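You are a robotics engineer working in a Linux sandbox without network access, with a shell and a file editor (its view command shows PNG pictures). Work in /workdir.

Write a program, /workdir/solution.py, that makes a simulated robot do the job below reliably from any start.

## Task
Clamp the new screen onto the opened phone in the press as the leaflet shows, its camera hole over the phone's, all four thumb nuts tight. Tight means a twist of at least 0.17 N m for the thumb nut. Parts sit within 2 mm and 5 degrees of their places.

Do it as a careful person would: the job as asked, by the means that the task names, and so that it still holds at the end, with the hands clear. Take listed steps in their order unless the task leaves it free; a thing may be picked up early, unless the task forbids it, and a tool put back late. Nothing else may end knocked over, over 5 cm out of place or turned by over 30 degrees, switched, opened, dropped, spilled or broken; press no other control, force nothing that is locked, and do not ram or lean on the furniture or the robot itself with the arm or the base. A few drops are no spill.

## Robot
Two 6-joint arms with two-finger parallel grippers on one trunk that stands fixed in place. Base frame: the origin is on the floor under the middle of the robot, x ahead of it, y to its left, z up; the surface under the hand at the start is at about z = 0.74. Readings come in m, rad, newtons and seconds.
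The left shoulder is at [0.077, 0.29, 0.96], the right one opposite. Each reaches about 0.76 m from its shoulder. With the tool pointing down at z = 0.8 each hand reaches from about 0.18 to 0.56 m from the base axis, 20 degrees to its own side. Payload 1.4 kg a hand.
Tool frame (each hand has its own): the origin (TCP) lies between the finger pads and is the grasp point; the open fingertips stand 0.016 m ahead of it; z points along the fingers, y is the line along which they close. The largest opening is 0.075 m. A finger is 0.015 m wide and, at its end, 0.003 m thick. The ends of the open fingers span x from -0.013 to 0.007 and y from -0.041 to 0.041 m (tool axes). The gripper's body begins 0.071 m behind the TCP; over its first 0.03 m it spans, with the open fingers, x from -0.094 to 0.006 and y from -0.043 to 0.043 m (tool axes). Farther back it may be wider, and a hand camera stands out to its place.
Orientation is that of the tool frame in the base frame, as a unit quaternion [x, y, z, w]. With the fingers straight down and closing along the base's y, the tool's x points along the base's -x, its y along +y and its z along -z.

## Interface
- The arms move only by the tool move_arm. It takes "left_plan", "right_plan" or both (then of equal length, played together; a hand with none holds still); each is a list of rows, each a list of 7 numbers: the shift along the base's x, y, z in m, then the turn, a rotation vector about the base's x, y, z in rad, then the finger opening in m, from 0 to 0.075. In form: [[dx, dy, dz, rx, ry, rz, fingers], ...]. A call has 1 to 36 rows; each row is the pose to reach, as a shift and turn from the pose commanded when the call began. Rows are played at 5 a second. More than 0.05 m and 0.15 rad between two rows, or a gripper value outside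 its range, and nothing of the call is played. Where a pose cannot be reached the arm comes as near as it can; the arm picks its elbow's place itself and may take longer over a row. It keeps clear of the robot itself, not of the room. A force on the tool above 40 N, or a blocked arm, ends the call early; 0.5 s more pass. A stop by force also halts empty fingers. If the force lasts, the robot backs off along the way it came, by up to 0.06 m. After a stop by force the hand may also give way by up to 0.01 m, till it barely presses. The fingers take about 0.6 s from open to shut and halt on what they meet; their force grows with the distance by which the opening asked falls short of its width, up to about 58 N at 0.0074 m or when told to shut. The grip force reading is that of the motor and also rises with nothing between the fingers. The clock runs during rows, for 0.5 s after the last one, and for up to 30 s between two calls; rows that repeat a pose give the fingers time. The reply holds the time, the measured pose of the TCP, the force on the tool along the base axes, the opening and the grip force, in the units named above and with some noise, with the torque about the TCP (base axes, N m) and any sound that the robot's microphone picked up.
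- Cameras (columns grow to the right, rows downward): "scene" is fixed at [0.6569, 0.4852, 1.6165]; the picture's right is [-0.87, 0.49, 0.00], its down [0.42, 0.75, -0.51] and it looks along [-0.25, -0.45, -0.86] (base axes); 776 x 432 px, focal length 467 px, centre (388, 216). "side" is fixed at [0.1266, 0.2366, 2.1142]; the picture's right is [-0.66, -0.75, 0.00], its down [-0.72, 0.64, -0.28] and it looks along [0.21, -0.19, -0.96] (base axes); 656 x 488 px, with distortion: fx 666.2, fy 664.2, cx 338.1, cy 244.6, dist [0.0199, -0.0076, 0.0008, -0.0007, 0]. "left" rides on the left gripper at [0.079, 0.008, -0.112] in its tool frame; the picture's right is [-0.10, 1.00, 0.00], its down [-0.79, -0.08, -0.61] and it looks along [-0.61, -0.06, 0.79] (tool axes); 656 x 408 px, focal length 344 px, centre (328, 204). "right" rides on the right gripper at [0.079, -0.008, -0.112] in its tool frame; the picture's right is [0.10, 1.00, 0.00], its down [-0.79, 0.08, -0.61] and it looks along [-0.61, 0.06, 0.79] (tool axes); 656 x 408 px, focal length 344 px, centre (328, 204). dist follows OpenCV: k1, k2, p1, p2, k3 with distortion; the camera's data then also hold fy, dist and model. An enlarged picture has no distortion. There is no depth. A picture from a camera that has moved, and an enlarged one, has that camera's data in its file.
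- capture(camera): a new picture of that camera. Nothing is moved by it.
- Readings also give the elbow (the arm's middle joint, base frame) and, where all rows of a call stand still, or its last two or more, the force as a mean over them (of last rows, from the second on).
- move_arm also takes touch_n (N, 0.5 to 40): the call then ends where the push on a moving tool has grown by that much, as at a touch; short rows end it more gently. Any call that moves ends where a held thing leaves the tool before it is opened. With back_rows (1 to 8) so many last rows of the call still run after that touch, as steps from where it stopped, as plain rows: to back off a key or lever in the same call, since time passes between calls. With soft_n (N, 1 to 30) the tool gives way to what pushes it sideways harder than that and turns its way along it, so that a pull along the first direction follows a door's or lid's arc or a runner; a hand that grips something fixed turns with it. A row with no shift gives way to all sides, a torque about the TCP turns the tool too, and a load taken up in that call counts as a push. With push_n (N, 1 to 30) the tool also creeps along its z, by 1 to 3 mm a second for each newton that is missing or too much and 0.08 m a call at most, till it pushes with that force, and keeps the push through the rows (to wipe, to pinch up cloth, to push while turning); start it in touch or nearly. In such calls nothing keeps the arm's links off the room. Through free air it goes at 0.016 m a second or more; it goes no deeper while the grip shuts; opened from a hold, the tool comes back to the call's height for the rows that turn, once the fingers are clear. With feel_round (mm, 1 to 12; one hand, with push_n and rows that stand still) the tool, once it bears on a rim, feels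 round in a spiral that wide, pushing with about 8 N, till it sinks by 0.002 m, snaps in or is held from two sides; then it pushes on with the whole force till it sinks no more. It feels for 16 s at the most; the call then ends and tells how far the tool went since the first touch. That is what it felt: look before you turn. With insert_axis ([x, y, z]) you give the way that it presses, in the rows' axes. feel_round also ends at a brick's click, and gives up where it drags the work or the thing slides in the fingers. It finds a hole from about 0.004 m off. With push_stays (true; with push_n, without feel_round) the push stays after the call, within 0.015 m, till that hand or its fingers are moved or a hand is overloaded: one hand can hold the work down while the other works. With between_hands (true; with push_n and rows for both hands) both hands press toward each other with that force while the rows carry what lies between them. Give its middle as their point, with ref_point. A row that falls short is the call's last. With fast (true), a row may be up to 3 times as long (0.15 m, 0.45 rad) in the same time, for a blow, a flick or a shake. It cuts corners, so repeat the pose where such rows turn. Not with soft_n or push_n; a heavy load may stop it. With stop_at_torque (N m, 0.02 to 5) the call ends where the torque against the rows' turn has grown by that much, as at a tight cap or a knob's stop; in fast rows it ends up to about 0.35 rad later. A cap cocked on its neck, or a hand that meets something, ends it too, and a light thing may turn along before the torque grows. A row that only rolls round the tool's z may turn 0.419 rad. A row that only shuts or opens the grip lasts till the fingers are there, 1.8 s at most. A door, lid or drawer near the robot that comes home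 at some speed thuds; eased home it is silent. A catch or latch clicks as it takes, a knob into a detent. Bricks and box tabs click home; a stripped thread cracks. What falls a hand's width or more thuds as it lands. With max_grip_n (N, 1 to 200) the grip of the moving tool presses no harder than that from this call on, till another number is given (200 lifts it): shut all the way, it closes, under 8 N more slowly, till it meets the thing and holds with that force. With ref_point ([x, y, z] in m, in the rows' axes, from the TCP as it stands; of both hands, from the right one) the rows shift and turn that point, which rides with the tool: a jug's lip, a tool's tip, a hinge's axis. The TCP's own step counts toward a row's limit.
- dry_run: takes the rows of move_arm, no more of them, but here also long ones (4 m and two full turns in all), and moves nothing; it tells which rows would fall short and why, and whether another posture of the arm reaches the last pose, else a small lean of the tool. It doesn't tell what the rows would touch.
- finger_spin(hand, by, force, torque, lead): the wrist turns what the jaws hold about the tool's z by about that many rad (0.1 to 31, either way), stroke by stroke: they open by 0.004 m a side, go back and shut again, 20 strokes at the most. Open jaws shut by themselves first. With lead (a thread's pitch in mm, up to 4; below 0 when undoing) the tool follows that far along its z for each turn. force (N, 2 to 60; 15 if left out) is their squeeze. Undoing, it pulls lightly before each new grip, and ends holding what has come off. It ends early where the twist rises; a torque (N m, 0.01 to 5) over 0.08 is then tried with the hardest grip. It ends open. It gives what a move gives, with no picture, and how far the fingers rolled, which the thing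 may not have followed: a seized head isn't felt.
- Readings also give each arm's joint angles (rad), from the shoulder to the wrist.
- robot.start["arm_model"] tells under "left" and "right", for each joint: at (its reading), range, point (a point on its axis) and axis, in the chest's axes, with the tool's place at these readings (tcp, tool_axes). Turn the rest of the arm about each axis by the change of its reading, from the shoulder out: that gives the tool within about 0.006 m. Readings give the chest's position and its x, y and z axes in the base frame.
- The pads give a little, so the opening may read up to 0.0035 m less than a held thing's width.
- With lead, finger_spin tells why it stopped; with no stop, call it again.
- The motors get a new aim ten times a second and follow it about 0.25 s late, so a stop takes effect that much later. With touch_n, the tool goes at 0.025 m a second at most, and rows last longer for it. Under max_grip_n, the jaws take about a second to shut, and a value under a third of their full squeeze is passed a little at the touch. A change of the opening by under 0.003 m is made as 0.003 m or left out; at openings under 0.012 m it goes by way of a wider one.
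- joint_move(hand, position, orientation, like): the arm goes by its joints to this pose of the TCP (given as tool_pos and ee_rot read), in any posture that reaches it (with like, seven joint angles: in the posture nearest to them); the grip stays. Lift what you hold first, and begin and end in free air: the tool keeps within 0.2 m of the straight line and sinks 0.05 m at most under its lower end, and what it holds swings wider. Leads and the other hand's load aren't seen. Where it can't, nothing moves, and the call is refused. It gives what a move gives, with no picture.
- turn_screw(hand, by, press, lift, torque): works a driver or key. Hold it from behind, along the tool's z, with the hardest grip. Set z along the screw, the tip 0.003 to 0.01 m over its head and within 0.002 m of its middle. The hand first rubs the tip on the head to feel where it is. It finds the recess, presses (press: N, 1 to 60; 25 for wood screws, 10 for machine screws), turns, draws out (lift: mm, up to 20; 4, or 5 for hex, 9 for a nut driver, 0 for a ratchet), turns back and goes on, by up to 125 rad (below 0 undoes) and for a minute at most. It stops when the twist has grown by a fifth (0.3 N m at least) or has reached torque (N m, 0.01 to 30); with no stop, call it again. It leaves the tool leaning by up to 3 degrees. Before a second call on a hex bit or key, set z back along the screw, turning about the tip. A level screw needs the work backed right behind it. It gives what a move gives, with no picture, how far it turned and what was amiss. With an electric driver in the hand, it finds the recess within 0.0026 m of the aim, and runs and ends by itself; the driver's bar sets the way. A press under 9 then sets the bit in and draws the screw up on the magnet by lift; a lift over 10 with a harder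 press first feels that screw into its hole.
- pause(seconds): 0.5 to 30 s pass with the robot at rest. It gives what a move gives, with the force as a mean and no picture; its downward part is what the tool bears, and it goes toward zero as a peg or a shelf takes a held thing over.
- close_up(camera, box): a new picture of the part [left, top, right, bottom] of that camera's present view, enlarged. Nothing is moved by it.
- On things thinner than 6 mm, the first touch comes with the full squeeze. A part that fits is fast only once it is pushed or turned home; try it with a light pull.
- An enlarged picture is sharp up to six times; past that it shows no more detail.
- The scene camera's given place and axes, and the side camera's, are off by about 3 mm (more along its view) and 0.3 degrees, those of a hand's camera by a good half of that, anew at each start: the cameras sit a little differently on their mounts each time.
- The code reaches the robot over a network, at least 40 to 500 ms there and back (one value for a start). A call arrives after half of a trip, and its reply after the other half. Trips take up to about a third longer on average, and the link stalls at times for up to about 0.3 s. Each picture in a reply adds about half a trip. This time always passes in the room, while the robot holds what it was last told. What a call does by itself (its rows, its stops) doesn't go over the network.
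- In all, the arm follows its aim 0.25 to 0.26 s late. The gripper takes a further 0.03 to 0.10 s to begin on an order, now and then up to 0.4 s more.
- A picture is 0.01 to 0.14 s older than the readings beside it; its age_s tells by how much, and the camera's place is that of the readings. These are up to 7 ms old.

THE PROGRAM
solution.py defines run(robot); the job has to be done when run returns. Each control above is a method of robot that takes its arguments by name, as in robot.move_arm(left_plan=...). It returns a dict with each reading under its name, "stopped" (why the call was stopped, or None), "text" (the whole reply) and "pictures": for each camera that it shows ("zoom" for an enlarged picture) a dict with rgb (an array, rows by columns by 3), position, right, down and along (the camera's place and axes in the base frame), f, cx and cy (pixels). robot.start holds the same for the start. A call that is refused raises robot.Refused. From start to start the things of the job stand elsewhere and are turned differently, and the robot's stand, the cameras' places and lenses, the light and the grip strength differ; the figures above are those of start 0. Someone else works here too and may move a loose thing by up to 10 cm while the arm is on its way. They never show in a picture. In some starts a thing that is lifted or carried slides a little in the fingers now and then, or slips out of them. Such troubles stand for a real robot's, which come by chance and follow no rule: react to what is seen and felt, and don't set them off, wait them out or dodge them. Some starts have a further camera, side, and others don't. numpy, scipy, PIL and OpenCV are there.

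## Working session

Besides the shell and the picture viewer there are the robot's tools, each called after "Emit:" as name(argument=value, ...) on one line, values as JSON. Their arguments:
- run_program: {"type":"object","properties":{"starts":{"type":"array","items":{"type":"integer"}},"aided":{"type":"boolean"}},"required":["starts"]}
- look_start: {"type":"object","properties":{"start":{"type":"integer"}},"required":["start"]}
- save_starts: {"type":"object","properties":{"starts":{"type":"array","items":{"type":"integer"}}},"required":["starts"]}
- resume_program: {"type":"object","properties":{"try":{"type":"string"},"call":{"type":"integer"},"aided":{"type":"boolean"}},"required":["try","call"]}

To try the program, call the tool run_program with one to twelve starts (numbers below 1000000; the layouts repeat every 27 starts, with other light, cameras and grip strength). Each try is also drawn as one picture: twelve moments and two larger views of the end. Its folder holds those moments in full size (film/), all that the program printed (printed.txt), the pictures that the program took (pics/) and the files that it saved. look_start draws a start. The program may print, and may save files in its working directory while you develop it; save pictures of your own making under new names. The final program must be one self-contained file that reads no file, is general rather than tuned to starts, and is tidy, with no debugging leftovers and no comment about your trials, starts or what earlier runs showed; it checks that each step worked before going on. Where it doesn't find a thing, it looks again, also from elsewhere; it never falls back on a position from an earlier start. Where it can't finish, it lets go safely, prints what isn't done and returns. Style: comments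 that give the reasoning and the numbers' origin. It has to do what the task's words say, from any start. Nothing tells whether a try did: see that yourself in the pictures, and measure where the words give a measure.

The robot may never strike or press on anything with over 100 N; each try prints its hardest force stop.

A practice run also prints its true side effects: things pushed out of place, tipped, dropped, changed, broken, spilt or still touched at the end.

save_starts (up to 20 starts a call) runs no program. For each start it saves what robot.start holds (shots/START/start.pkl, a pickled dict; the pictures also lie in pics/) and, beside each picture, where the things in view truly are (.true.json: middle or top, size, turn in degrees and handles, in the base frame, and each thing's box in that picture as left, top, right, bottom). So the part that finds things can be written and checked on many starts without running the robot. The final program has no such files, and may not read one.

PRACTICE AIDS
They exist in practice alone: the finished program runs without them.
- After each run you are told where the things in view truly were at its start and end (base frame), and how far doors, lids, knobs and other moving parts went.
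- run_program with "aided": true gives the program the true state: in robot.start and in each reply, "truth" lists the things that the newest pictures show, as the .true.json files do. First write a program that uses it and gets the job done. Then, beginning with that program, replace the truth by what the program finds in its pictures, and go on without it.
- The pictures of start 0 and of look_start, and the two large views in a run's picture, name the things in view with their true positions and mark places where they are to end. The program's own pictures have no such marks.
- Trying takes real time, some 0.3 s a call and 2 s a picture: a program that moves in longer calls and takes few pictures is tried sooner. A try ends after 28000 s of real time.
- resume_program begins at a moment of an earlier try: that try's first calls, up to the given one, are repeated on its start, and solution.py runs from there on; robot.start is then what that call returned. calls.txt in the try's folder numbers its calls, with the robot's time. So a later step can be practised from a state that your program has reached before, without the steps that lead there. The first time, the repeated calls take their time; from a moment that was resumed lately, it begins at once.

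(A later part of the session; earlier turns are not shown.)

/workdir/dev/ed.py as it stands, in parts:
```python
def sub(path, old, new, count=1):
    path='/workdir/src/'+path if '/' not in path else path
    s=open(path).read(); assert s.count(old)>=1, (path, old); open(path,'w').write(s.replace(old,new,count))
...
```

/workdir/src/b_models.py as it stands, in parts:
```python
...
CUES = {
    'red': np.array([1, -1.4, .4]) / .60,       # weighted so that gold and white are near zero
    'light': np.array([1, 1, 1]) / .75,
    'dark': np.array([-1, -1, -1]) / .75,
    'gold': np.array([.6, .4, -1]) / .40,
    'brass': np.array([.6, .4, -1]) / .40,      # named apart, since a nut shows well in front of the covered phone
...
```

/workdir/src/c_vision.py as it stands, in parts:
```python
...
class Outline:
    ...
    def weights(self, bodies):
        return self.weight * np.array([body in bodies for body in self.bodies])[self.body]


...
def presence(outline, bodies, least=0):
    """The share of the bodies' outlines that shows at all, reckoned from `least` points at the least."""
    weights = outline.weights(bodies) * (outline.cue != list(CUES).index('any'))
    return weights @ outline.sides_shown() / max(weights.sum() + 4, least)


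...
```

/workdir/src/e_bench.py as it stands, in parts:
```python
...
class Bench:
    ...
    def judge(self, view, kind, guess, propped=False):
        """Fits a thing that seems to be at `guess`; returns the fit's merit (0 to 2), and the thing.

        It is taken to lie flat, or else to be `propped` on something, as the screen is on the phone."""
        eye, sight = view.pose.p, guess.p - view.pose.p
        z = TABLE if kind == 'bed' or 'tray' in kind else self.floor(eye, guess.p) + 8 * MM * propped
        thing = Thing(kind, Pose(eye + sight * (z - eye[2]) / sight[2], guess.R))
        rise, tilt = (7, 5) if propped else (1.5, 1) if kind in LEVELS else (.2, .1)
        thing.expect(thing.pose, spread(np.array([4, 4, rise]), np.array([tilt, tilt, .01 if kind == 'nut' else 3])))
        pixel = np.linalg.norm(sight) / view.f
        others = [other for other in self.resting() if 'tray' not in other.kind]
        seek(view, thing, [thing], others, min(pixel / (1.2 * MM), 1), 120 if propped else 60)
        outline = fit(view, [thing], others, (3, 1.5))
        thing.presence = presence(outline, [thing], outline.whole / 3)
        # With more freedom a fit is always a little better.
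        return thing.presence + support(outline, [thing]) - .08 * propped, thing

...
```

```bash
cd /workdir && python3 - <<'EOF'
exec(open('/workdir/dev/ed.py').read())
sub('c_vision.py', """    weights = outline.weights(bodies) * (outline.cue != list(CUES).index('any'))
""", """    weights = outline.weights(bodies) * ~np.isin(outline.cue, [list(CUES).index(faint) for faint in ('clear', 'any')])
""")
sub('e_bench.py', "thing.presence = presence(outline, [thing], outline.whole / 3)", "thing.presence = presence(outline, [thing], outline.whole / 3 * (kind != 'plate'))")
EOF
f(){ sed 's/ surp/ s/; s/err ([^)]*)([^)]*)//; s/^\[ *[0-9]*|/[/; s/ [0-9.]*s$//' | cut -c1-${1:-190}; }; grep -n "STEP\|PRINT" runs/039_start18/log.txt | cut -c1-120 | sed -n '7,22p'; awk '/STEP setting on nut 3/{p=1} /STEP running/{p=0} p' runs/039_start18/log.txt | grep -v "find scene [pb]" | f 170 | head -60
```

```text
117:[ 390|273| 328s] PRINT Trouble in laying in the plate: the right camera does not show the plate where it was.
124:[ 411|291| 336s] STEP setting on nut 1
143:[ 468|330| 386s] STEP setting on nut 2
166:[ 575|430| 481s] STEP setting on nut 3
187:[ 687|530| 575s] PRINT Trouble in setting on nut 3: the right camera does not show the nut where it was.
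198:[ 722|560| 594s] STEP setting on nut 3
218:[ 838|657| 687s] PRINT Trouble in setting on nut 3: the right camera does not show the nut where it was.
225:[ 874|682| 712s] STEP setting on nut 3
245:[ 964|758| 788s] STEP setting on nut 4
280:[1257|940|1001s] PRINT Trouble in setting on nut 4: the nut does not go down in the press.
287:[1286|964|1024s] STEP setting on nut 4
300:[1333|1021|1084s] PRINT Trouble in setting on nut 4: the right arm stopped: stopped in row 3 (right hand): the force
307:[1360|1045|1105s] STEP setting on nut 4
326:[1404|1086|1154s] STEP running down nut 1
349:[1567|1174|1328s] STEP running down nut 2
369:[1720|1233|1463s] STEP running down nut 3
[430| 481s] STEP setting on nut 3
[430| 481s] plan nut r lean 28 along   0 hd   -0 c 0.0 o36 -> (0.60 -0.16   15) c 0.2 o36
[434| 487s] look r  all 0.92/0.61 s (-0.5 0.7 -0.2)(0.2 0.1 -0.1)  scree:0.95 plate:0.74 bed:0.95 parts:0.95 nut:0.78 nut:0.85 *nut:0.89 nut:0.88 
[437| 490s] look r  all 0.98/0.67 s (0.1 -0.1 0.1)(0.0 0.0 0.0)  bed:0.33 parts:0.96 *nut:0.96 
[448| 499s] look r  all 0.97/0.62 s (0.1 0.3 0.1)(0.1 -0.0 0.1)  bed:0.43 parts:0.96 *nut:0.95 
[459| 508s] look r  all 0.97/0.62 s (-0.2 -0.5 -0.1)(-0.1 0.0 -0.0)  parts:0.95 *nut:0.95 
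[470| 517s] look r  all 0.97/0.63 s (0.3 0.5 0.3)(0.1 -0.0 0.1)  bed:0.43 parts:0.96 *nut:0.94 
[480| 528s]   closed (22.6) (6.7 0.0 2.2)(0.1 -2.0 0.2) [-0.4 -0.1  0.5]
[483| 531s] look r  all 0.96/0.66 s (0.1 -0.2 -0.5)(0.0 -0.0 -0.1)  plate:0.20 bed:0.87 parts:0.94 LOAD 0.89/0.58 (4.4 0.4 3.0)(-0.0 0.1 0.1)
[483| 531s]   grip (2.5 -0.4 4.7)(-0.0 -0.1 0.0)
[486| 535s] look r  all 0.76/0.49 s (-0.3 0.3 0.1)(-0.1 -0.0 -0.1)  scree:0.98 plate:0.58 bed:0.90 parts:0.78 phone:0.89 nut:0.84 LOAD 0.94/0.60 (0.0 -0.0 0.0)(-0.2 -0.1 
[497| 544s] look r  all 0.74/0.53 s (-0.3 0.1 -0.8)(0.1 0.2 0.2)  scree:0.84 plate:0.63 bed:0.89 parts:0.85 phone:0.39 nut:0.84 nut:0.78 LOAD 0.94/0.60 (-0.0 -0.1 -0.0)(-
[508| 554s] look r  all 0.73/0.52 s (0.4 -0.6 0.6)(-0.1 0.0 -0.1)  scree:0.84 plate:0.62 bed:0.87 parts:0.85 phone:0.38 nut:0.83 nut:0.79 LOAD 0.94/0.59 (-0.0 0.1 -0.0)(-
[519| 563s] look r  all 0.73/0.52 s (0.0 -0.1 0.6)(0.0 -0.1 0.0)  scree:0.85 plate:0.61 bed:0.89 parts:0.85 phone:0.38 nut:0.84 nut:0.78 LOAD 0.94/0.59 (0.0 0.0 0.0)(-0.0
[519| 563s]   hover (-4.5 -1.4 -9.6)(0.8 -3.0 -0.1)
[520| 566s]   rub 0 (-4.9 -1.5 -7.5)(0.2 -0.3 -0.1) [-3.5 -0.9  4.4]
[524| 569s] look r  all 0.74/0.52 s (0.3 0.3 2.3)(-0.0 -0.2 0.0)  scree:0.87 plate:0.64 bed:0.89 parts:0.86 phone:0.39 nut:0.83 nut:0.72 LOAD 0.94/0.59 (-0.1 -0.0 -0.0)(0
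[524| 569s]   end (-4.8 -1.4 -0.5)(0.3 -1.6 -0.0) (-0.2 -0.9 -0.2 -0.9) [-2.1 -1.   8. ] 
[528| 574s] look r  all 0.56/0.35 s (-0.7 -0.3 -2.4)(0.1 0.3 0.1)  scree:0.79 plate:0.47 bed:0.67 parts:0.84 nut:0.81 nut:0.91 *nut:0.05 
[530| 575s] look r W all 0.75/0.52 s (0.2 0.2 -0.6)(-0.1 -0.1 -0.0)  scree:0.97 plate:0.65 bed:0.82 parts:0.90 phone:0.35 nut:0.90 nut:0.84 *nut:0.13 
[530| 575s] TROUBLE
[530| 575s] PRINT Trouble in setting on nut 3: the right camera does not show the nut where it was.
[540| 585s] is_seated nut False 0.16
[549| 585s] find scene nut 0.94/1.72 0.80/1.24 0.21/0.34 0.78/1.22 (480.1 -418.2 3.9)y-0.0 t0.0
[549| 585s] scout ['nut']
[552| 594s] look l  all 0.88/0.65 s (-0.0 -0.4 0.0)(-0.2 0.0 -0.1)  phone:0.88 
[557| 594s] find left nut 0.48/0.76 0.67/0.84 0.33/0.46 0.30/0.44
[560| 594s] find scene nut 0.81/1.25 0.78/1.21 (584.8 -162.5 46.0)y0.0 t0.0
[560| 594s] stock nut (480.1 -418.2 3.9)y-0.0 t0.0 nut (584.8 -162.5 46.0)y0.0 t0.0
[560| 594s] STEP setting on nut 3
[560| 594s] plan nut r lean 28 along   0 hd  -15 c 0.0 o36 -> (0.60 -0.16   15) c 0.2 o36
[564| 603s] look r  all 0.96/0.67 s (-0.8 -0.2 0.1)(0.2 -0.1 -0.0)  plate:0.53 bed:0.86 parts:0.95 *nut:0.89 nut:0.62 
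[567| 606s] look r  all 0.98/0.67 s (0.3 0.8 0.1)(0.1 0.1 0.0)  parts:0.95 *nut:0.96 
[578| 614s] look r  all 0.98/0.65 s (0.1 0.0 -0.2)(-0.1 -0.0 0.0)  parts:0.95 *nut:0.96 
[589| 624s] look r  all 0.98/0.66 s (0.2 -0.1 0.2)(-0.0 -0.0 -0.0)  parts:0.95 *nut:0.96 
[600| 632s] look r  all 0.98/0.64 s (-0.1 0.0 -0.2)(-0.0 0.1 0.1)  parts:0.95 *nut:0.97 
[610| 643s]   closed (22.9) (5.7 -2.5 1.6)(-0.7 -2.0 -0.4) [0.1 0.2 0. ]
[613| 646s] look r  all 0.92/0.67 s (-0.1 0.5 0.3)(0.2 -0.2 0.1)  parts:0.92 LOAD 0.91/0.59 (3.8 0.3 2.5)(-0.1 -0.1 0.1)
[613| 646s]   grip (2.2 -0.2 4.0)(-0.1 0.1 0.0)
[616| 650s] look r  all 0.78/0.54 s (0.0 -0.2 -0.2)(-0.1 -0.1 -0.1)  scree:0.98 plate:0.61 nut:0.84 bed:0.95 parts:0.79 phone:0.89 nut:0.84 LOAD 0.94/0.62 (0.0 -0.0 0.0)(
[627| 660s] look r  all 0.67/0.41 s (0.3 -0.1 0.6)(0.0 -0.2 -0.0)  scree:0.81 plate:0.47 nut:0.86 nut:0.79 bed:0.83 parts:0.81 phone:0.36 nut:0.85 LOAD 0.91/0.58 (0.2 -0.
[638| 669s] look r  all 0.67/0.45 s (-0.1 0.5 -0.4)(0.0 0.0 -0.0)  scree:0.82 plate:0.49 nut:0.86 nut:0.71 bed:0.83 parts:0.79 phone:0.35 nut:0.83 LOAD 0.90/0.56 (0.1 -0.
[649| 678s] look r  all 0.72/0.53 s (-0.1 0.5 0.2)(-0.1 0.1 0.1)  scree:0.83 plate:0.62 nut:0.86 nut:0.71 bed:0.82 parts:0.80 phone:0.36 nut:0.85 LOAD 0.93/0.58 (-0.0 0.1
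[649| 678s]   hover (3.5 1.1 -2.0)(0.6 -2.3 0.0)
[650| 681s]   rub 0 (4.7 1.1 -2.3)(0.4 -2.0 -0.0) [-2.8 -0.7  4. ]
[651| 683s]   rub 2 (6.8 1.7 -3.3)(0.6 -2.3 -0.1) [-2.3 -0.3  3.6]
[655| 686s] look r  all 0.68/0.48 s (0.5 0.1 0.8)(0.2 0.1 0.1)  scree:0.81 plate:0.63 nut:0.86 nut:0.71 bed:0.84 parts:0.81 phone:0.52 nut:0.35 LOAD 0.08/0.04 (0.0 0.0 0.
[657| 687s] look r W all 0.76/0.52 s (-0.0 -0.1 -0.0)(0.0 -0.0 -0.0)  scree:0.92 plate:0.68 nut:0.90 nut:0.69 bed:0.80 parts:0.85 phone:0.52 nut:0.63 LOAD 0.21/0.09 (0.0 
[657| 687s] TROUBLE
[657| 687s] PRINT Trouble in setting on nut 3: the right camera does not show the nut where it was.
[664| 698s] look r  all 0.87/0.54 s (-3.4 0.4 1.5)(-0.3 0.4 0.1)  scree:0.66 plate:0.92 nut:0.76 bed:0.93 parts:0.70 phone:0.82 LOAD 0.55/0.30 (0.0 0.0 0.0)(0.0 0.0 0.0)
[682| 712s] find scene nut 0.95/1.73 0.95/1.72 (567.2 -161.3 46.0)y0.0 t0.0 (356.4 -188.0 -0.0)y0.0 t0.0
[682| 712s] stock nut (567.2 -161.3 46.0)y0.0 t0.0 nut (356.4 -188.0 -0.0)y0.0 t0.0
[682| 712s] STEP setting on nut 3
[682| 712s] plan nut r lean 28 along   0 hd   15 c 0.1 o36 -> (0.60 -0.16   15) c 0.2 o36
[685| 722s] look r  all 0.86/0.60 s (-0.1 -0.2 -0.4)(0.0 0.1 0.0)  scree:0.97 plate:0.62 nut:0.85 nut:0.91 bed:0.97 parts:0.90 phone:0.90 *nut:0.89 
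[688| 725s] look r  all 0.76/0.50 s (0.3 -0.3 -0.1)(0.1 0.1 0.1)  scree:0.84 plate:0.51 nut:0.86 nut:0.83 bed:0.92 parts:0.91 *nut:0.89 
[699| 734s] look r  all 0.85/0.52 s (-0.5 -0.0 -0.2)(0.2 -0.0 -0.0)  scree:0.85 plate:0.75 nut:0.84 nut:0.85 bed:0.94 parts:0.90 *nut:0.96 
[709| 744s]   closed (22.6) (2.1 0.4 -2.4)(0.6 -2.2 -0.1) [ 1.4 -0.6  0.7]
[712| 747s] look r  all 0.89/0.54 s (-0.3 -0.1 -0.1)(-0.1 0.0 0.0)  scree:0.96 plate:0.92 nut:0.83 nut:0.82 bed:0.87 parts:0.89 LOAD 0.95/0.67 (-0.5 0.2 -0.3)(-0.0 1.7 -0
```

```bash
cd /workdir; wc -l src/*.py; ls runs | tail -15; cat src/d_arm.py
```

```text
   83 src/a_geometry.py
  133 src/b_models.py
  330 src/c_vision.py
  244 src/d_arm.py
  224 src/e_bench.py
  152 src/f_plans.py
  286 src/g_job.py
  146 src/h_job.py
 1598 total
038_start3
038_start4
038_start6
038_start8
038_start9
039_start0
039_start10
039_start12
039_start14
039_start15
039_start18
039_start4
039_start5
039_start6
039_start8

# ----------------------------------------------------------------------------------------------------- arms

# The links as robot.start["arm_model"] gives them.  The joints are counted here as: swing about the vertical,
# upper arm from the vertical, elbow, wrist pitch, wrist yaw, roll.
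SHOULDER, SHOULDER_AHEAD = np.array([.06, .30, 0]), .02      # from the chest; the right one is mirrored
UPPER_ARM, FOREARM, FOREARM_BEND, WRIST = .264, np.hypot(.245, .06), np.arctan2(.06, .245), .074
HAND = np.array([.044, 0, .1663])                            # from the wrist's yaw axis to the TCP, tool axes
DOWN = np.diag([-1., 1, -1])                                 # fingers straight down, closing along y
# The joints' ranges.  The elbow is straight at 0.24 rad, but near there a millimetre of reach takes a large turn.
LOWEST = np.array([-1.5, -1.5, .50, -1.53, -1.53, -2.05])
HIGHEST = np.array([1.5, 2.0, 3.0, 1.53, 1.53, 2.05])
# A link stays behind its motor by the gear's play, and the motor behind its aim because of friction.  These are
# the lags that slow moves to and fro show in the readings and in the hand's pictures, in rad.
PLAY = np.array([2.6, 1, 0, 0, .9, .5]) * 1e-3
LAG = np.array([4.7, 17.5, 8, 5.7, 7.5, 8]) * 1e-3 + PLAY
STIFFNESS = np.array([80, 80, 80, 10, 10, 10])               # N m per rad: a newton bends the arm by 3 to 6 mm
# Frequencies of waves from which any error can be built that changes smoothly over about 0.7 rad of the joints.
WAVES = np.random.default_rng(0).normal(size=(6, 24)) / .7
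SIGHT = turn([0, -34 * DEG, 0])                              # tool axes turned so that z runs from the camera to the TCP
WIDE_OPEN = 75 * MM
FINGERTIP, HALF_TIP = 15 * MM, 6 * MM                        # the tip's flat end: how far ahead, half its width


def leaning(yaw, lean):
    """Tool axes with the fingers leaning from straight down toward the heading `yaw`."""
    return turn([0, 0, yaw]) @ turn([0, -lean, 0]) @ DOWN


def fingers(opening, cue=None):
    """The two fingers, each as its tip and its root, as measured in the hand cameras' pictures."""
    # Cross-sections: z, then x of the front and back edge, then the thickness at the front and back edge.
    sections = [(14.8, -5.7, 5.9, 2.2, 2.8), (-10, -25.6, 5.3, 3, 7.7), (-60, -66, 11, 6, 28)]
    return [Solid([(x, side * (opening / MM / 2 + y), z) for z, front, back, thin, thick in sections[k:k + 2]
                   for x, y in [(front, 0), (front, thin), (back, 0), (back, thick)]], cue=None if k else cue)
            for side in (1, -1) for k in (0, 1)]


GRIPPER_BODY = [slab(106, 128, -100, -58, at=(-41, 0))]
HAND_CAMERA = [slab(32, 42, -136, -104, at=(85, 0))]
FINGER_SKIN, BODY_SKIN = skin(fingers(2 * MM), 4 * MM), skin(GRIPPER_BODY + HAND_CAMERA, 9 * MM)


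def hand_skin(opening):
    """Points all over the hand, in the tool's frame."""
    return np.vstack([FINGER_SKIN + np.sign(FINGER_SKIN) * [0, opening / 2 - MM, 0], BODY_SKIN])


class Arm:
    """One arm.  Poses that it is given are true ones; it learns from its camera how they differ from its readings."""

    def __init__(self, robot, hand):
        self.robot, self.hand, self.side = robot, hand, 1 if hand == 'left' else -1
        self.base = np.array(robot.start['chest position']) + SHOULDER * [1, self.side, 1]
        self.motors, self.slack = None, np.zeros(6)
        self.note(robot.start)
        self.aim, self.opening, self.told_opening = self.read, WIDE_OPEN, WIDE_OPEN
        self.sag, self.yielding = np.zeros(6), np.zeros(6)
        self.given_lens = self.lens = self.read.inv() @ given_pose(robot.start['pictures'][hand])
        count = self.causes(self.read).shape[1]
        self.belief, self.doubt, self.latest = np.zeros(count), np.eye(count), np.zeros(6)
        self.load = self.grip = None        # the thing in the fingers, and its pose in the tool's frame

    def note(self, reply):
        """Takes in the readings; the pose is corrected for the play, which follows from how the motors moved."""
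        told = Pose(reply[self.hand + '_tool_pos'], Rotation.from_quat(reply[self.hand + '_ee_rot']).as_matrix())
        before, self.motors = self.motors, self.joints(told)
        if before is not None:
            self.slack = np.clip(self.slack + before - self.motors, -PLAY, PLAY)
        self.read = told.moved(self.pose_at(self.motors + self.slack).minus(self.pose_at(self.motors)))
        self.width = reply[self.hand + '_gripper_width']
        self.force, self.torque = np.array(reply[self.hand + '_ft_force']), np.array(reply[self.hand + '_ft_torque'])

    # Kinematics, in terms of the readings.

    def joints(self, pose):
        """The joint angles for a tool pose or an array of them; what is too far off is drawn toward the shoulder."""
        x, y, z = np.moveaxis(pose.p - pose.R @ HAND - self.base, -1, 0)
        swing, axes = np.arctan2(y, x), pose.R @ DOWN
        ahead = np.cos(swing) * axes[..., 0, 2] + np.sin(swing) * axes[..., 1, 2]
        across = np.cos(swing)[..., None] * axes[..., 1, :] - np.sin(swing)[..., None] * axes[..., 0, :]
        pitch = np.arctan2(ahead, axes[..., 2, 2])
        r, h = np.hypot(x, y) - SHOULDER_AHEAD + WRIST * np.sin(pitch), z + WRIST * np.cos(pitch)
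        bend = np.arccos(np.clip((r * r + h * h - UPPER_ARM ** 2 - FOREARM ** 2) / (2 * UPPER_ARM * FOREARM), -1, .985))
        upper = np.arctan2(r, h) - np.arctan2(FOREARM * np.sin(bend), UPPER_ARM + FOREARM * np.cos(bend))
        return np.stack([swing, upper, bend + FOREARM_BEND, pitch + np.pi - upper - bend - FOREARM_BEND,
                         -np.arcsin(np.clip(across[..., 2], -1, 1)), np.arctan2(across[..., 0], across[..., 1])], -1)

    def pose_at(self, joints):
        swing, upper, elbow, wrist, yaw, roll = joints
        fore, pitch = upper + elbow - FOREARM_BEND, upper + elbow + wrist - np.pi
        r = SHOULDER_AHEAD + UPPER_ARM * np.sin(upper) + FOREARM * np.sin(fore) - WRIST * np.sin(pitch)
        h = UPPER_ARM * np.cos(upper) + FOREARM * np.cos(fore) - WRIST * np.cos(pitch)
        R = turn([0, 0, swing]) @ turn([0, pitch, 0]) @ turn([yaw, 0, 0]) @ turn([0, 0, roll]) @ DOWN
        return Pose(self.base + [r * np.cos(swing), r * np.sin(swing), h] + R @ HAND, R)

    def strain(self, read):
        """How ill a pose suits fine work: near 0 with a bent elbow, 3 at the limit of reach, infinite beyond."""
        joints = self.joints(read)
        slack = np.minimum(joints - LOWEST, HIGHEST - joints).min(-1)
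        return np.where(slack > 0, 2 * np.exp((LOWEST[2] - joints[..., 2]) / .25) + 2.5 * np.exp(-slack / .08), np.inf)

    # The difference between the true pose and the reading, learnt with a Kalman filter.

    def causes(self, read):
        """How unknowns of size one make up that difference at a reading.

        One part is fixed in the room (it includes the scene camera's error, up to 20 mm on the table), one turns
        with the tool, and one changes with the posture.  Together they are "some mm and 2 to 6 degrees"."""
        phases = self.joints(read) @ WAVES
        posture = np.r_[np.cos(phases), np.sin(phases)] / np.sqrt(len(phases))
        return np.hstack([spread(np.array([9, 9, 4]), 1.5), spread(3, 1.8, read.R), np.kron(posture, spread(3.5, 1))])

    def learn(self, true, covariance):
        """Takes in a sighting of the true pose.  What it leaves unexplained (play, load) holds till the next long move."""
        causes, error = self.causes(self.read), true.minus(self.read)
        noise = 4 * covariance + spread(1.2, .3) ** 2
        gain = np.linalg.solve(causes @ self.doubt @ causes.T + noise, causes @ self.doubt).T
        self.belief = self.belief + gain @ (error - causes @ self.belief)
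        self.doubt = self.doubt - gain @ causes @ self.doubt
        self.latest = error - causes @ self.belief

    @property
    def pose(self):
        return self.read.moved(self.causes(self.read) @ self.belief + self.latest)

    def reading_for(self, pose):
        read = pose
        for _ in range(2):
            read = pose.moved(-self.causes(read) @ self.belief - self.latest)
        return read

    # Motion.

    def play(self, aims, **options):
        """Plays aims (in terms of the readings) as rows, in as many calls as that takes.

        Returns False where the torque asked for in the options has ended it."""
        steps = [self.aim] * 2 * (self.opening != self.told_opening)      # rows that stand still wait for the fingers
        self.told_opening, speed = self.opening, 3 if options.get('fast') else 1
        for before, aim in zip([self.aim] + aims, aims):
            change = aim.minus(before) / speed
            count = int(max(np.linalg.norm(change[:3]) / .049, np.linalg.norm(change[3:]) / .147)) + 1
            steps += [before.moved(change * speed * (k + 1) / count) for k in range(count)]
        for k in range(0, len(steps), 36):
            rows = [[*map(float, aim.minus(self.aim)), float(self.opening)] for aim in steps[k:k + 36]]
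            reply = self.robot.move_arm(**{self.hand + '_plan': rows}, **options)
            self.note(reply)
            self.aim = steps[k + len(rows) - 1]
            if reply['stopped']:
                self.aim = self.read            # after a stop the robot holds the pose that it got to
                if 'stop_at_torque' in options and 'torque' in reply['stopped']:
                    return False
                raise Trouble(f'the {self.hand} arm stopped: {reply["stopped"]}')
        return True

    def slopes(self, joints):
        """How the tool's pose changes with each joint."""
        pose = self.pose_at(joints)
        return np.array([self.pose_at(joints + nudge).minus(pose) / 1e-5 for nudge in 1e-5 * np.eye(6)])

    def steer(self, targets, push=None, learning=.4, **options):
        """Takes the joints through the targets, with each aim ahead of its target by the joint's lag.

        For a `push` (a force at the TCP) the aims go farther, by as much as the joints will yield to it.
        In free air, what remains of a joint's miss is sag, and `learning` of it is made up for from then on."""
        before = self.yielding * (push is not None)
        self.yielding = np.zeros(6) if push is None else self.slopes(targets[-1])[:, :3] @ push / STIFFNESS
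        path = np.array([self.joints(self.read)] + targets) + np.linspace(before, self.yielding, len(targets) + 1)
        ways = np.tanh(np.diff(path, axis=0) / .0015)
        aims = np.clip(path[1:] + LAG * ways + self.sag, LOWEST - [0, 0, .2, 0, 0, 0], HIGHEST)
        whole = self.play([self.pose_at(joints) for joints in aims], **options)
        if push is None:
            miss, stuck = targets[-1] - self.joints(self.read), LAG * (1 - abs(ways[-1]))
            self.sag = np.clip(self.sag + learning * (miss - np.clip(miss, -stuck, stuck)), -.06, .06)
        return whole

    def line(self, start, end, step):
        """Poses from `start` to `end`, about `step` apart at the most and closer near the ends.

        They go round the shoulder, and heading and tilt change separately, so that a held part stays level."""
        def parts(pose):
            x, y, z = pose.p - self.base
            swing, heading = np.arctan2(y, x), np.arctan2(-pose.R[0, 1], pose.R[1, 1])
            tilt = unturn(turn([0, 0, -heading]) @ pose.R @ DOWN)
            return np.r_[swing, np.hypot(x, y), z, wrap(heading - swing), tilt]

        def whole(swing, radius, z, heading, *tilt):
            return Pose(self.base + [radius * np.cos(swing), radius * np.sin(swing), z],
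                        turn([0, 0, swing + heading]) @ turn(tilt) @ DOWN)

        first, change = parts(start), parts(end) - parts(start)
        # A turn counts as the way of a point 0.2 m from its axis.
        count = int(1.3 * max(np.linalg.norm(end.p - start.p), .2 * np.linalg.norm(change[3:])) / step) + 1
        shares = np.arange(1, count + 1) / count
        return [whole(*first + change * share) for share in shares - np.sin(2 * np.pi * shares) / 18]

    def move(self, *poses, step=.03, push=None, **options):
        reads = [self.read] + [self.reading_for(pose) for pose in poses]
        return self.steer([np.clip(self.joints(read), LOWEST - .1, HIGHEST) for start, end in zip(reads, reads[1:])
                           for read in self.line(start, end, step)], push, **options)

    def settle(self, pose, within, rise=.7):
        """Corrects the pose till the reading is `within` that distance; an error in height counts `rise` times.

        Each correction scatters by up to a millimetre, so this is repeated till one is good enough."""
        goal, weights, sag = self.reading_for(pose), np.array([1, 1, rise, .06, .06, .1]), self.sag
        for _ in range(8):
            miss, joints = weights * goal.minus(self.read), self.joints(self.read)
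            if np.linalg.norm(miss) < within:
                break
            # Small corrections go to the wrist: the swing has play, and shoulder and elbow stick most.
            slopes, reluctance = weights * self.slopes(joints), np.diag([.04, .06, .06, .02, .01, .01]) ** 2
            self.steer([joints + np.linalg.solve(slopes @ slopes.T + reluctance, slopes @ miss)], learning=.6)
        self.sag = sag + .3 * (self.sag - sag)          # most of what was made up for here was scatter

    def touch_down(self, pose):
        """Lowers the tool to a pose where it meets something, and presses lightly.  True if it got there."""
        self.move(pose, step=.004, push=np.zeros(3))
        for force in (1.5, 3):
            self.move(pose, push=np.array([0, 0, -force]))
            if self.pose.p[2] < pose.p[2] + 1 * MM:
                break
        return self.pose.p[2] < pose.p[2] + 2 * MM

    def jiggle(self, pose):
        """Presses lightly down while pushing and twisting to all sides, for a part that hangs on an edge."""
        for k in range(6):
            aside = np.array([np.cos(2.5 * k), np.sin(2.5 * k)])
            self.move(pose.moved(np.r_[MM * aside, 0, 0, 0, (-1) ** k * DEG]), push=np.r_[1.2 * aside, -1.5])

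    def wait(self):
        """Lets the hand come to rest: after a quick move it swings for another 0.3 s."""
        self.note(self.robot.pause(seconds=.5))

    def set_fingers(self, opening, force=None):
        self.opening = min(opening, WIDE_OPEN)
        self.play([self.aim], **({'max_grip_n': force} if force else {}))

    @property
    def rest(self):
        """The arm folded away to its own side, where it hides nothing from a camera above the table."""
        heading = self.side * 45 * DEG
        return Pose([*self.base[:2] + .19 * np.array([np.cos(heading), np.sin(heading)]), TABLE + .16], leaning(heading, 0))
```

```bash
cd /workdir; cat src/g_job.py
```

```text
# -------------------------------------------------------------------------------------------------- handling

NO_PUSH = np.zeros(3)


class Handler(Bench):
    """Takes parts and puts them down."""

    def __init__(self, robot):
        super().__init__(robot)
        self.handled = None                 # the thing that is being worked on

    def travel(self, arm, goal):
        """Goes up, across and down to `goal`, no higher than needed: a part that slips out should not fall far."""
        points, start, things = hand_skin(arm.opening), arm.pose, self.resting()
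        if arm.load:
            points = np.vstack([points, arm.grip(HOLDS[arm.load.kind].skin)])
        for z in TABLE + np.arange(.02, .2, .012):
            up, over = (pose.raised(max(z - pose.p[2], 0)) for pose in (start, goal))
            if all(pose(points)[:, 2].min() > TABLE + 15 * MM and gap(pose(points), things) > 14 * MM
                   for pose in [up] + arm.line(up, over, .015)):
                break
        if up.p[2] > start.p[2]:
            arm.move(up, step=.012)
        if np.linalg.norm(goal.p - start.p) > .1:
            arm.latest = np.zeros(6)
        arm.move(over)
        if over.p[2] > goal.p[2]:
            arm.move(goal, step=.012)

    def park(self, arm):
        if np.linalg.norm(arm.pose.p - arm.rest.p) > .05:
            self.travel(arm, arm.rest)

    def take_turn(self, arm):
        for other in self.arms:
            if other is not arm:
                self.park(other)

    def see(self, arm, thing, zoom=True):
        """Looks from the hand, and makes sure that the thing and the held part show about where they are expected."""
        wanted = [thing] + [arm.load] * bool(arm.load)
        target = thing if thing.kind == 'nut' or not thing.seat else None
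        for focus, wide in [(wanted if zoom else (), 1), ((), 2)]:
            shown = self.look(arm, target, focus, wide)
            shown += [self.bed] * any(part.seat for part in shown)
            lost = [part.kind for part in wanted if part not in shown]
            if not lost:
                return
        raise Trouble(f'the {arm.hand} camera does not show the {lost[0]} where it was')

    def vantage(self, tool):
        """Back along the fingers from a tool pose: safe even if the hand is 20 mm off, and with a wide view."""
        pose = tool @ Pose([.015, 0, -.11])
        return pose.raised(max(TABLE + .12 - pose.p[2], 0))

    def pick(self, arm, thing, grasp, stop):
        hold = HOLDS[thing.kind]
        self.handled, thing.pose = thing, stop.pose
        self.take_turn(arm)
        arm.opening = min(stop.opening, WIDE_OPEN)
        self.travel(arm, self.vantage(thing.pose @ grasp))
        self.see(arm, thing, zoom=False)
        self.travel(arm, (thing.pose @ grasp).raised(hold.height - hold.tip + .02))
        self.see(arm, thing)
        for _ in range(3):
            arm.move((thing.pose @ grasp).raised(hold.height - hold.tip + 4 * MM), step=.006)
            arm.settle((thing.pose @ grasp).raised(hold.height - hold.tip + 4 * MM), 1.2 * MM, rise=.4)
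            self.see(arm, thing)
            if np.linalg.norm(arm.pose.minus(thing.pose @ grasp) * [.5, 1, 0, .03, .03, .03]) < 1.5 * MM:
                break
        tool = thing.pose @ grasp
        if hold.tip:
            arm.move(tool, step=.004)
            arm.settle(tool, 1.2 * MM, rise=1)
        else:
            trays = self.all('parts tray') + self.all('phone tray')
            if any(gap(tool.raised(3 * MM)(hand_skin(arm.opening + more * MM)), trays) <= 0 for more in (-6, 0, 6)):
                # A tray's rim is under a finger: the fingers go down to it, then closer to the part, then on.
                arm.move(tool.raised(max(TABLE + RIM - 1.5 * MM - thing.pose.p[2], 0)), step=.004, push=NO_PUSH)
                arm.set_fingers(hold.width + 2 * MM)
            arm.touch_down(tool)
        arm.set_fingers(0, hold.force)
        log('  closed', mm([arm.width]), d6(arm.pose.minus(tool)), arm.force)
        if not -4.5 * MM < arm.width - hold.width < 1.5 * MM:
            raise Trouble(f'the fingers did not close on the {thing.kind}')
        arm.load, arm.grip = thing, grasp.inv()
        if thing.kind == 'pad':             # it is squeezed narrower, and would else seem farther from the camera
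            thing.solids = pad(arm.width / MM + .5)
        arm.move(arm.pose.raised(.02), step=.005)
        if thing not in self.look(arm, focus=[thing]) and thing not in self.look(arm, wide=2):
            raise Trouble(f'the {thing.kind} does not show in the fingers')
        log('  grip', d6(arm.grip.inv().minus(grasp)))

    def release(self, arm, opening):
        thing = arm.load
        thing.pose = arm.pose @ arm.grip
        arm.set_fingers(opening)
        arm.load, thing.solids = None, MODELS[thing.kind]
        arm.move(arm.pose.raised(.025), step=.006)

    def put_down(self, arm, stop):
        thing = arm.load
        self.travel(arm, stop.pose.raised(.02) @ arm.grip.inv())
        self.look(arm)
        arm.touch_down(stop.pose @ arm.grip.inv())
        self.release(arm, stop.opening)
        thing.pose = flat(*thing.pose.p[:2], TABLE, thing.pose.yaw)

    def hover(self, arm, pose, within):
        """Brings the held part to a pose over the press, by sight."""
        for _ in range(3):
            arm.move(pose @ arm.grip.inv(), step=.006)
            arm.settle(pose @ arm.grip.inv(), within)
            self.see(arm, self.bed)
            if np.linalg.norm(arm.load.pose.minus(pose) * [1, 1, .7, .03, .06, .06]) < 1.3 * within:
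                break
        log('  hover', d6(arm.load.pose.minus(pose)))

    def slide_in(self, arm, goal):
        """Lays a flat part between the guides, which leave it less room than the arm can hit.

        So it goes in with one corner first and is slid against the guides, which then line it up."""
        side, level = arm.side, goal.p[2] - TABLE
        corner = self.bed.pose @ Pose([-63 * MM, side * 30 * MM, level])

        def tilted(ahead, inward, height, pitch, roll):
            shift = np.array([ahead * MM, -side * inward * MM, GUIDE_TOP - level + height * MM])
            return corner @ Pose(shift, turn([-side * roll * DEG, -pitch * DEG, 0])) @ corner.inv() @ goal

        deep, pitch, roll, down = (-2.8, 3, 6, -1.5) if arm.load.kind == 'screen' else (-7, 5, 10, 0)
        self.travel(arm, tilted(9, 5, 32, pitch, roll) @ arm.grip.inv())
        self.see(arm, self.bed)
        self.hover(arm, tilted(9, 5, 4, pitch, roll), 1.3 * MM)
        for way, push in [((3, 5, deep, pitch, roll), (0, 0, 0)),
                          ((0, 5, deep, pitch, roll), (-1.5, 0, down)),
                          ((0, 4, deep, 0, roll), (-1.2, 0, down)),
                          ((0, 0, deep, 0, roll), (-.6, 1.5, down)),
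                          ((0, 0, deep, 0, 0), (-.4, 1.2, down))]:
            arm.move(tilted(*way) @ arm.grip.inv(), step=.005, push=np.array(push) * [1, side, 1])
            self.see(arm, self.bed)
        return goal

    def thread_on(self, arm, goal):
        """Sets the plate or a nut on the studs, and returns where it seems to belong.

        The hand's camera looks nearly level, and may misjudge the studs' distance by 4 mm.  So the part is rubbed
        lightly to and fro on their tops, along the line of sight, till it sinks."""
        part = arm.load
        top = goal.raised(TABLE + STUD_TOP - goal.p[2] - (4 * MM if part.kind == 'plate' else 0))
        self.travel(arm, top.raised(.02) @ arm.grip.inv())
        self.see(arm, self.bed)
        self.hover(arm, top.raised(3 * MM), .8 * MM)
        sight = (top.p - (arm.pose @ arm.lens).p) * [1, 1, 0]
        for along in (0, 2, 4, 6, 3, 0, -2, -4, -1, 2, 5):
            pose = Pose(top.p + along * MM * sight / np.linalg.norm(sight), top.R)
            arm.move(pose.raised(-1.5 * MM) @ arm.grip.inv(), step=.0015, push=np.array([0, 0, -.7]))
            if along in (6, -4):
                self.see(arm, self.bed)
            log('  rub', along, d6((arm.pose @ arm.grip).minus(top)), arm.force)
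            if (arm.pose @ arm.grip).p[2] < top.p[2] - 2.7 * MM:
                break
        return Pose([*(arm.pose @ arm.grip).p[:2], goal.p[2]], goal.R)

    def insert(self, arm, stop):
        """Puts the held part into the press, and lets go only when it is seen to be down all round."""
        thing = arm.load
        # How far off and how high (mm) the camera may make it seem; stuck on a stud's step the plate is 5 mm high.
        play, height = {'nut': (6.5, 1.5), 'plate': (3.5, 3.5)}.get(thing.kind, (3, 1.6))
        for _ in range(3):
            if thing.kind in ('nut', 'plate'):
                tool = self.thread_on(arm, stop.pose) @ arm.grip.inv()
            else:
                tool = self.slide_in(arm, stop.pose) @ arm.grip.inv()
            if not arm.touch_down(tool) or thing.kind == 'plate':
                arm.jiggle(tool)
                arm.touch_down(tool)
            self.see(arm, self.bed)
            miss = thing.pose.p - stop.pose.p
            corners = thing.pose(np.array(CORNERS) @ np.diag(thing.high)[:2])[:, 2] - stop.pose.p[2]
            log('  end', d6(thing.pose.minus(stop.pose)), mm(corners), arm.force, tr(thing.kind)[:1] if thing.kind != 'nut' else '')
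            if np.linalg.norm(miss[:2]) < play * MM and (miss[2] if thing.kind in ('nut', 'plate') else corners.max()) < height * MM:
                break
        else:
            raise Trouble(f'the {thing.kind} does not go down in the press')
        self.release(arm, stop.opening)
        thing.pose = thing.seat = stop.pose
        self.see(arm, thing)
        log('  placed', d6(thing.pose.minus(stop.pose)))

    def bring(self, thing, goal, aside=False):
        """Brings a part to its place in the press, or for now `aside` to the mat."""
        for _ in range(4):
            arm, grasp, start, end, final = plan(self, thing, goal, aside)
            log('plan', thing.kind, describe((arm, grasp, start, end, final)))
            self.pick(arm, thing, grasp, start)
            if final:
                return self.insert(arm, end)
            self.put_down(arm, end)
            if aside:
                return
        raise Trouble(f'no way to the press was found for the {thing.kind}')

    def let_go(self, arm):
        """After a mishap: frees the hand without dropping anything."""
        arm.wait()
        if arm.load and abs(arm.width - HOLDS[arm.load.kind].width) < 6 * MM:
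            self.put_down(arm, plan_relief(self, arm))
        elif arm.opening == 0 and arm.width > 3 * MM:
            arm.set_fingers(arm.width + 12 * MM)
        arm.load = None
        if arm.pose.p[2] < TABLE + .09:
            arm.move(arm.pose.raised(.04), step=.008)


class Spanner:
    """A hand that turns a nut on its stud stroke by stroke.  It leans, so it goes round the nut as on a cone."""

    def __init__(self, handler, nut, longest):
        self.handler, self.nut, handler.handled = handler, nut, nut
        self.arm, self.grasp, self.first, self.last = plan_strokes(handler, nut, longest)
        self.heading, self.strokes = self.first, 0
        log('strokes', self.arm.hand, 'lean %.0f' % (np.arccos(-self.grasp.R[2, 2]) / DEG), dg([self.first, self.last]))
        handler.take_turn(self.arm)
        self.arm.opening = STROKE_OPENING
        for heading in np.linspace(self.last, self.first, 3):       # the readings' error changes on the way
            handler.travel(self.arm, self.tool(heading).raised(.03))
            self.gauge()
        self.arm.move(self.tool(self.first), step=.006)

    def tool(self, heading):
        return flat(*self.nut.seat.p, heading) @ self.grasp

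    def gauge(self):
        """Looks at the nut's height.  Counting turns is more exact, unless the nut has not followed the fingers."""
        self.handler.see(self.arm, self.nut)
        log('  gauge', mm(self.nut.pose.p - self.nut.seat.p), mm([self.nut.seat.p[2] - TABLE]), nut_yaw(self.nut))
        if abs(self.nut.pose.p[2] - self.nut.seat.p[2]) > .8 * MM:
            self.nut.seat = flat(*self.nut.seat.p[:2], TABLE + np.clip(self.nut.pose.p[2] - TABLE, NUT_DOWN, NUT_SET_ON))

    def swing(self, end, brisk, **options):
        """Goes round to the heading `end`, by 17 or 4 degrees a row; brisk rows start and end gently."""
        count = int(abs(end - self.heading) / (17 if brisk else 4) / DEG) + 1
        shares = np.linspace(0, 1, count + 1 + brisk)[1:]
        shares -= brisk * np.sin(2 * np.pi * shares) / 12
        whole = self.arm.move(*[self.tool(self.heading + (end - self.heading) * share) for share in shares],
                              step=.15, fast=brisk, **options)
        self.heading = end + wrap((self.arm.pose @ self.grasp.inv()).yaw - end)
        return whole

    def grip(self, force):
        """Shuts the fingers on the nut.  Counting on the readings alone, they would drift off it in time."""
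        arm = self.arm
        for attempt in range(4):
            if attempt or self.strokes % 6 == 0:
                self.gauge()
                arm.settle(self.tool(self.first), 2 * MM, rise=1)
            before = arm.pose
            arm.set_fingers(0, force)
            if -4.5 * MM < arm.width - HOLDS['nut'].width < 1.5 * MM:
                return
            log('  MISSED', mm([arm.width]), d6(before.minus(self.tool(self.first))), d6(arm.pose.minus(before)))
            arm.set_fingers(STROKE_OPENING)
        raise Trouble('the fingers do not close on a nut')

    def stroke(self, most, brisk, force, torque):
        """Grips the nut and turns by `most` at the most.  Returns how far, and whether the nut held against it."""
        arm, nut = self.arm, self.nut
        if self.strokes:
            self.swing(self.first, True)
        self.grip(force)
        before = arm.pose.minus(self.tool(self.first))
        whole = self.swing(max(self.last, self.first - most), brisk, push=NO_PUSH, stop_at_torque=torque)
        angle, self.strokes = self.first - self.heading, self.strokes + 1
        if not brisk or not whole or self.strokes % 6 == 1: log('  stroke %.0f' % (angle / DEG), whole, d6(before), 'end', d6(arm.pose.minus(self.tool(self.heading))), mm([arm.width]), _robot[0][arm.hand + '_grip_force'], arm.force, arm.torque * 100, nut_yaw(nut))
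        if arm.width < HOLDS['nut'].width - 4.5 * MM:
            raise Trouble('the fingers slipped off a nut')
        nut.seat = nut.seat.raised(max(-PITCH * angle / (2 * np.pi), TABLE + NUT_DOWN - nut.seat.p[2]))
        arm.opening = STROKE_OPENING
        return angle, not whole or arm.torque[2] > .75 * torque       # weak fingers slip before the stop is reached

    def leave(self):
        self.arm.move(self.arm.pose.raised(.025), step=.006)
        self.gauge()
```

```bash
cd /workdir; cat src/h_job.py
```

```text
# --------------------------------------------------------------------------------------------------- the job

TRIES = 7                                   # for each step
# One nut alone would only tip the plate, so all four first go down to a third of a turn short of it.
NUT_NEAR = NUT_DOWN + .25 * MM


class Job(Handler):
    def __init__(self, robot):
        super().__init__(robot)
        self.unsighted = list(self.arms)
        self.unproved = list(range(len(STUDS)))         # the studs whose nuts are not yet known to be tight

    def stud(self, k):
        return self.bed.pose @ Pose([*np.array(STUDS[k]) * MM, NUT_SET_ON])

    def nut_on(self, k):
        return next((nut for nut in self.seated('nut') if np.linalg.norm(nut.seat.p - self.stud(k).p) < .02), None)

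    def steps(self):
        """What remains to be done, in the leaflet's order: words, method and argument."""
        nuts = list(enumerate(map(self.nut_on, range(len(STUDS)))))
        return ([(f'sighting in the {arm.hand} hand', self.sight_in, arm) for arm in self.unsighted]
                + [(f'laying in the {kind}', self.stack, kind) for kind in LEVELS if not self.seated(kind)]
                + [(f'setting on nut {k + 1}', self.set_on, k) for k, nut in nuts if not nut]
                + [(f'running down nut {k + 1}', self.run_down, nut) for k, nut in nuts
                   if not nut or nut.seat.p[2] > TABLE + NUT_NEAR + .1 * MM]
                + [(f'tightening nut {k + 1}', self.tighten, k) for k in self.unproved])

    def clear_hands(self):
        for arm in self.arms:
            self.let_go(arm)
            self.park(arm)

    def take_stock(self):
        """Finds anew all that is not in the press: with the scene camera, and what that misses from the hands."""
        self.clear_hands()
        view, handled, self.handled = self.scene_view(), self.handled, None
        if self.all('bed'):
            self.follow_bed(view)
        former = [thing for thing in self.things if not thing.seat or thing is handled and not self.is_seated(view, thing)]
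        self.things = [thing for thing in self.things if thing not in former]
        self.survey(view)
        self.recall([thing for thing in former if thing is not handled])
        for heading in (0, -35 * DEG, 35 * DEG):
            for arm in self.arms:
                if self.missing():
                    log('scout', self.missing())
                    self.take_turn(arm)
                    self.travel(arm, Pose(arm.base * [1, 1, 0] + [.24, -.1 * arm.side, TABLE + .22], leaning(heading, 0)))
                    self.look(arm)
                    self.survey(self.hand_view(arm))
                    self.survey(self.scene_view())
        self.recall(former)
        for k in range(len(STUDS) if self.seated('plate') else 0):
            for nut in self.all('nut'):             # lying beside the stud, a nut would be 15 mm off
                if not nut.seat and np.linalg.norm((nut.pose.p - self.stud(k).p)[:2]) < 10 * MM:
                    nut.pose = nut.seat = self.stud(k)
        log('stock', *['%s %s' % (t.kind, pp(t.pose)) for t in self.things if not t.seat and 'tray' not in t.kind])

    def recall(self, former):
        """What is hidden now is taken to be where it was last seen; the hand looks before it touches it."""
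        for thing in former:
            if thing.kind in self.missing() and all(np.linalg.norm(thing.pose.p - other.pose.p) > .02
                                                    for other in self.all(thing.kind)):
                self.things.append(thing)

    def sight_in(self, arm):
        """Learns where the hand's camera sits and how far off the readings are, at a safe height over the bed."""
        self.calibrate(arm)
        self.take_turn(arm)
        hold, over = HOLDS['pad'], self.bed.pose.raised(.045)
        grasp = min(zip(hold.grasps, hold.costs), key=lambda way: way[1] + arm.strain(over @ way[0]))[0]
        self.travel(arm, self.vantage(over @ grasp))
        self.see(arm, self.bed, zoom=False)
        self.travel(arm, over.raised(.03) @ grasp)
        self.see(arm, self.bed)
        self.unsighted.remove(arm)

    def stack(self, kind):
        if kind == 'phone':
            # The screen starts on the phone or beside it.  From the mat it can be taken with the fingertips flush.
            screen = self.loose('screen')
            if gap(screen.pose(HOLDS['screen'].skin), self.all('phone tray') + self.all('phone')) < 12 * MM:
                self.bring(screen, self.bed.pose.raised(LEVELS['screen']), aside=True)
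                self.take_stock()
        self.bring(self.loose(kind), self.bed.pose.raised(LEVELS[kind]))

    def set_on(self, k):
        self.bring(self.loose('nut'), self.stud(k))

    def run_down(self, nut):
        """Spins a nut down with a light grip, which slips at 0.13 N m."""
        spanner, total = Spanner(self, nut, 160), 0
        while nut.seat.p[2] > TABLE + NUT_NEAR + .05 * MM:
            if total > 20 * np.pi or spanner.strokes > 100:
                raise Trouble('a nut does not go down its stud')
            total += spanner.stroke(2 * np.pi * (nut.seat.p[2] - TABLE - NUT_NEAR) / PITCH, True, 15, .3)[0]
        spanner.leave()

    def tighten(self, k):
        """Turns a nut till it twice holds against 0.3 N m; of that reading, up to 0.1 N m is the joints' friction."""
        spanner, total, holds = Spanner(self, self.nut_on(k), 72), 0, 0
        while holds < 2:
            if spanner.strokes > 15:
                raise Trouble('a nut does not get tight')
            angle, held = spanner.stroke(np.inf if holds == 0 else 30 * DEG, False, 55, .3)
            total, holds = total + angle, holds + 1 if held else 0
        spanner.leave()
        log('tight', k, 'after %.0f' % (total / DEG), [(t['yaw'], t['foot_top_z'][0]) for t in _truth[0] if 'nut' in t['name']])
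        self.unproved.remove(k)
        if total > 45 * DEG:                # it has pressed the stack down further, which may have eased the others
            self.unproved = [(k + later) % len(STUDS) for later in range(1, len(STUDS))]

    def work(self):
        tries, muddled = Counter(), True
        while self.steps() and tries[self.steps()[0][0]] < TRIES:
            words = self.steps()[0][0]
            tries[words] += 1
            try:
                if muddled:
                    self.take_stock()
                words, method, argument = self.steps()[0]
                log('STEP', words)
                method(argument)
                self.handled, muddled = None, False
                dump(self, words.replace(' ', '_'))
            except (Trouble, self.robot.Refused) as trouble:
                log('TROUBLE')
                print(f'Trouble in {words}: {trouble}.')
                muddled = True


def run(robot):
    job = Job(robot)
    job.work()
    for _ in range(3):
        try:
            job.clear_hands()
            break
        except (Trouble, robot.Refused) as trouble:
            print(f'Trouble in clearing the hands: {trouble}.')
    left = [words for words, _, _ in job.steps()]
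    print('Not done: ' + ', '.join(left) + '.' if left else 'The screen is clamped on and all four nuts are tight.')
```

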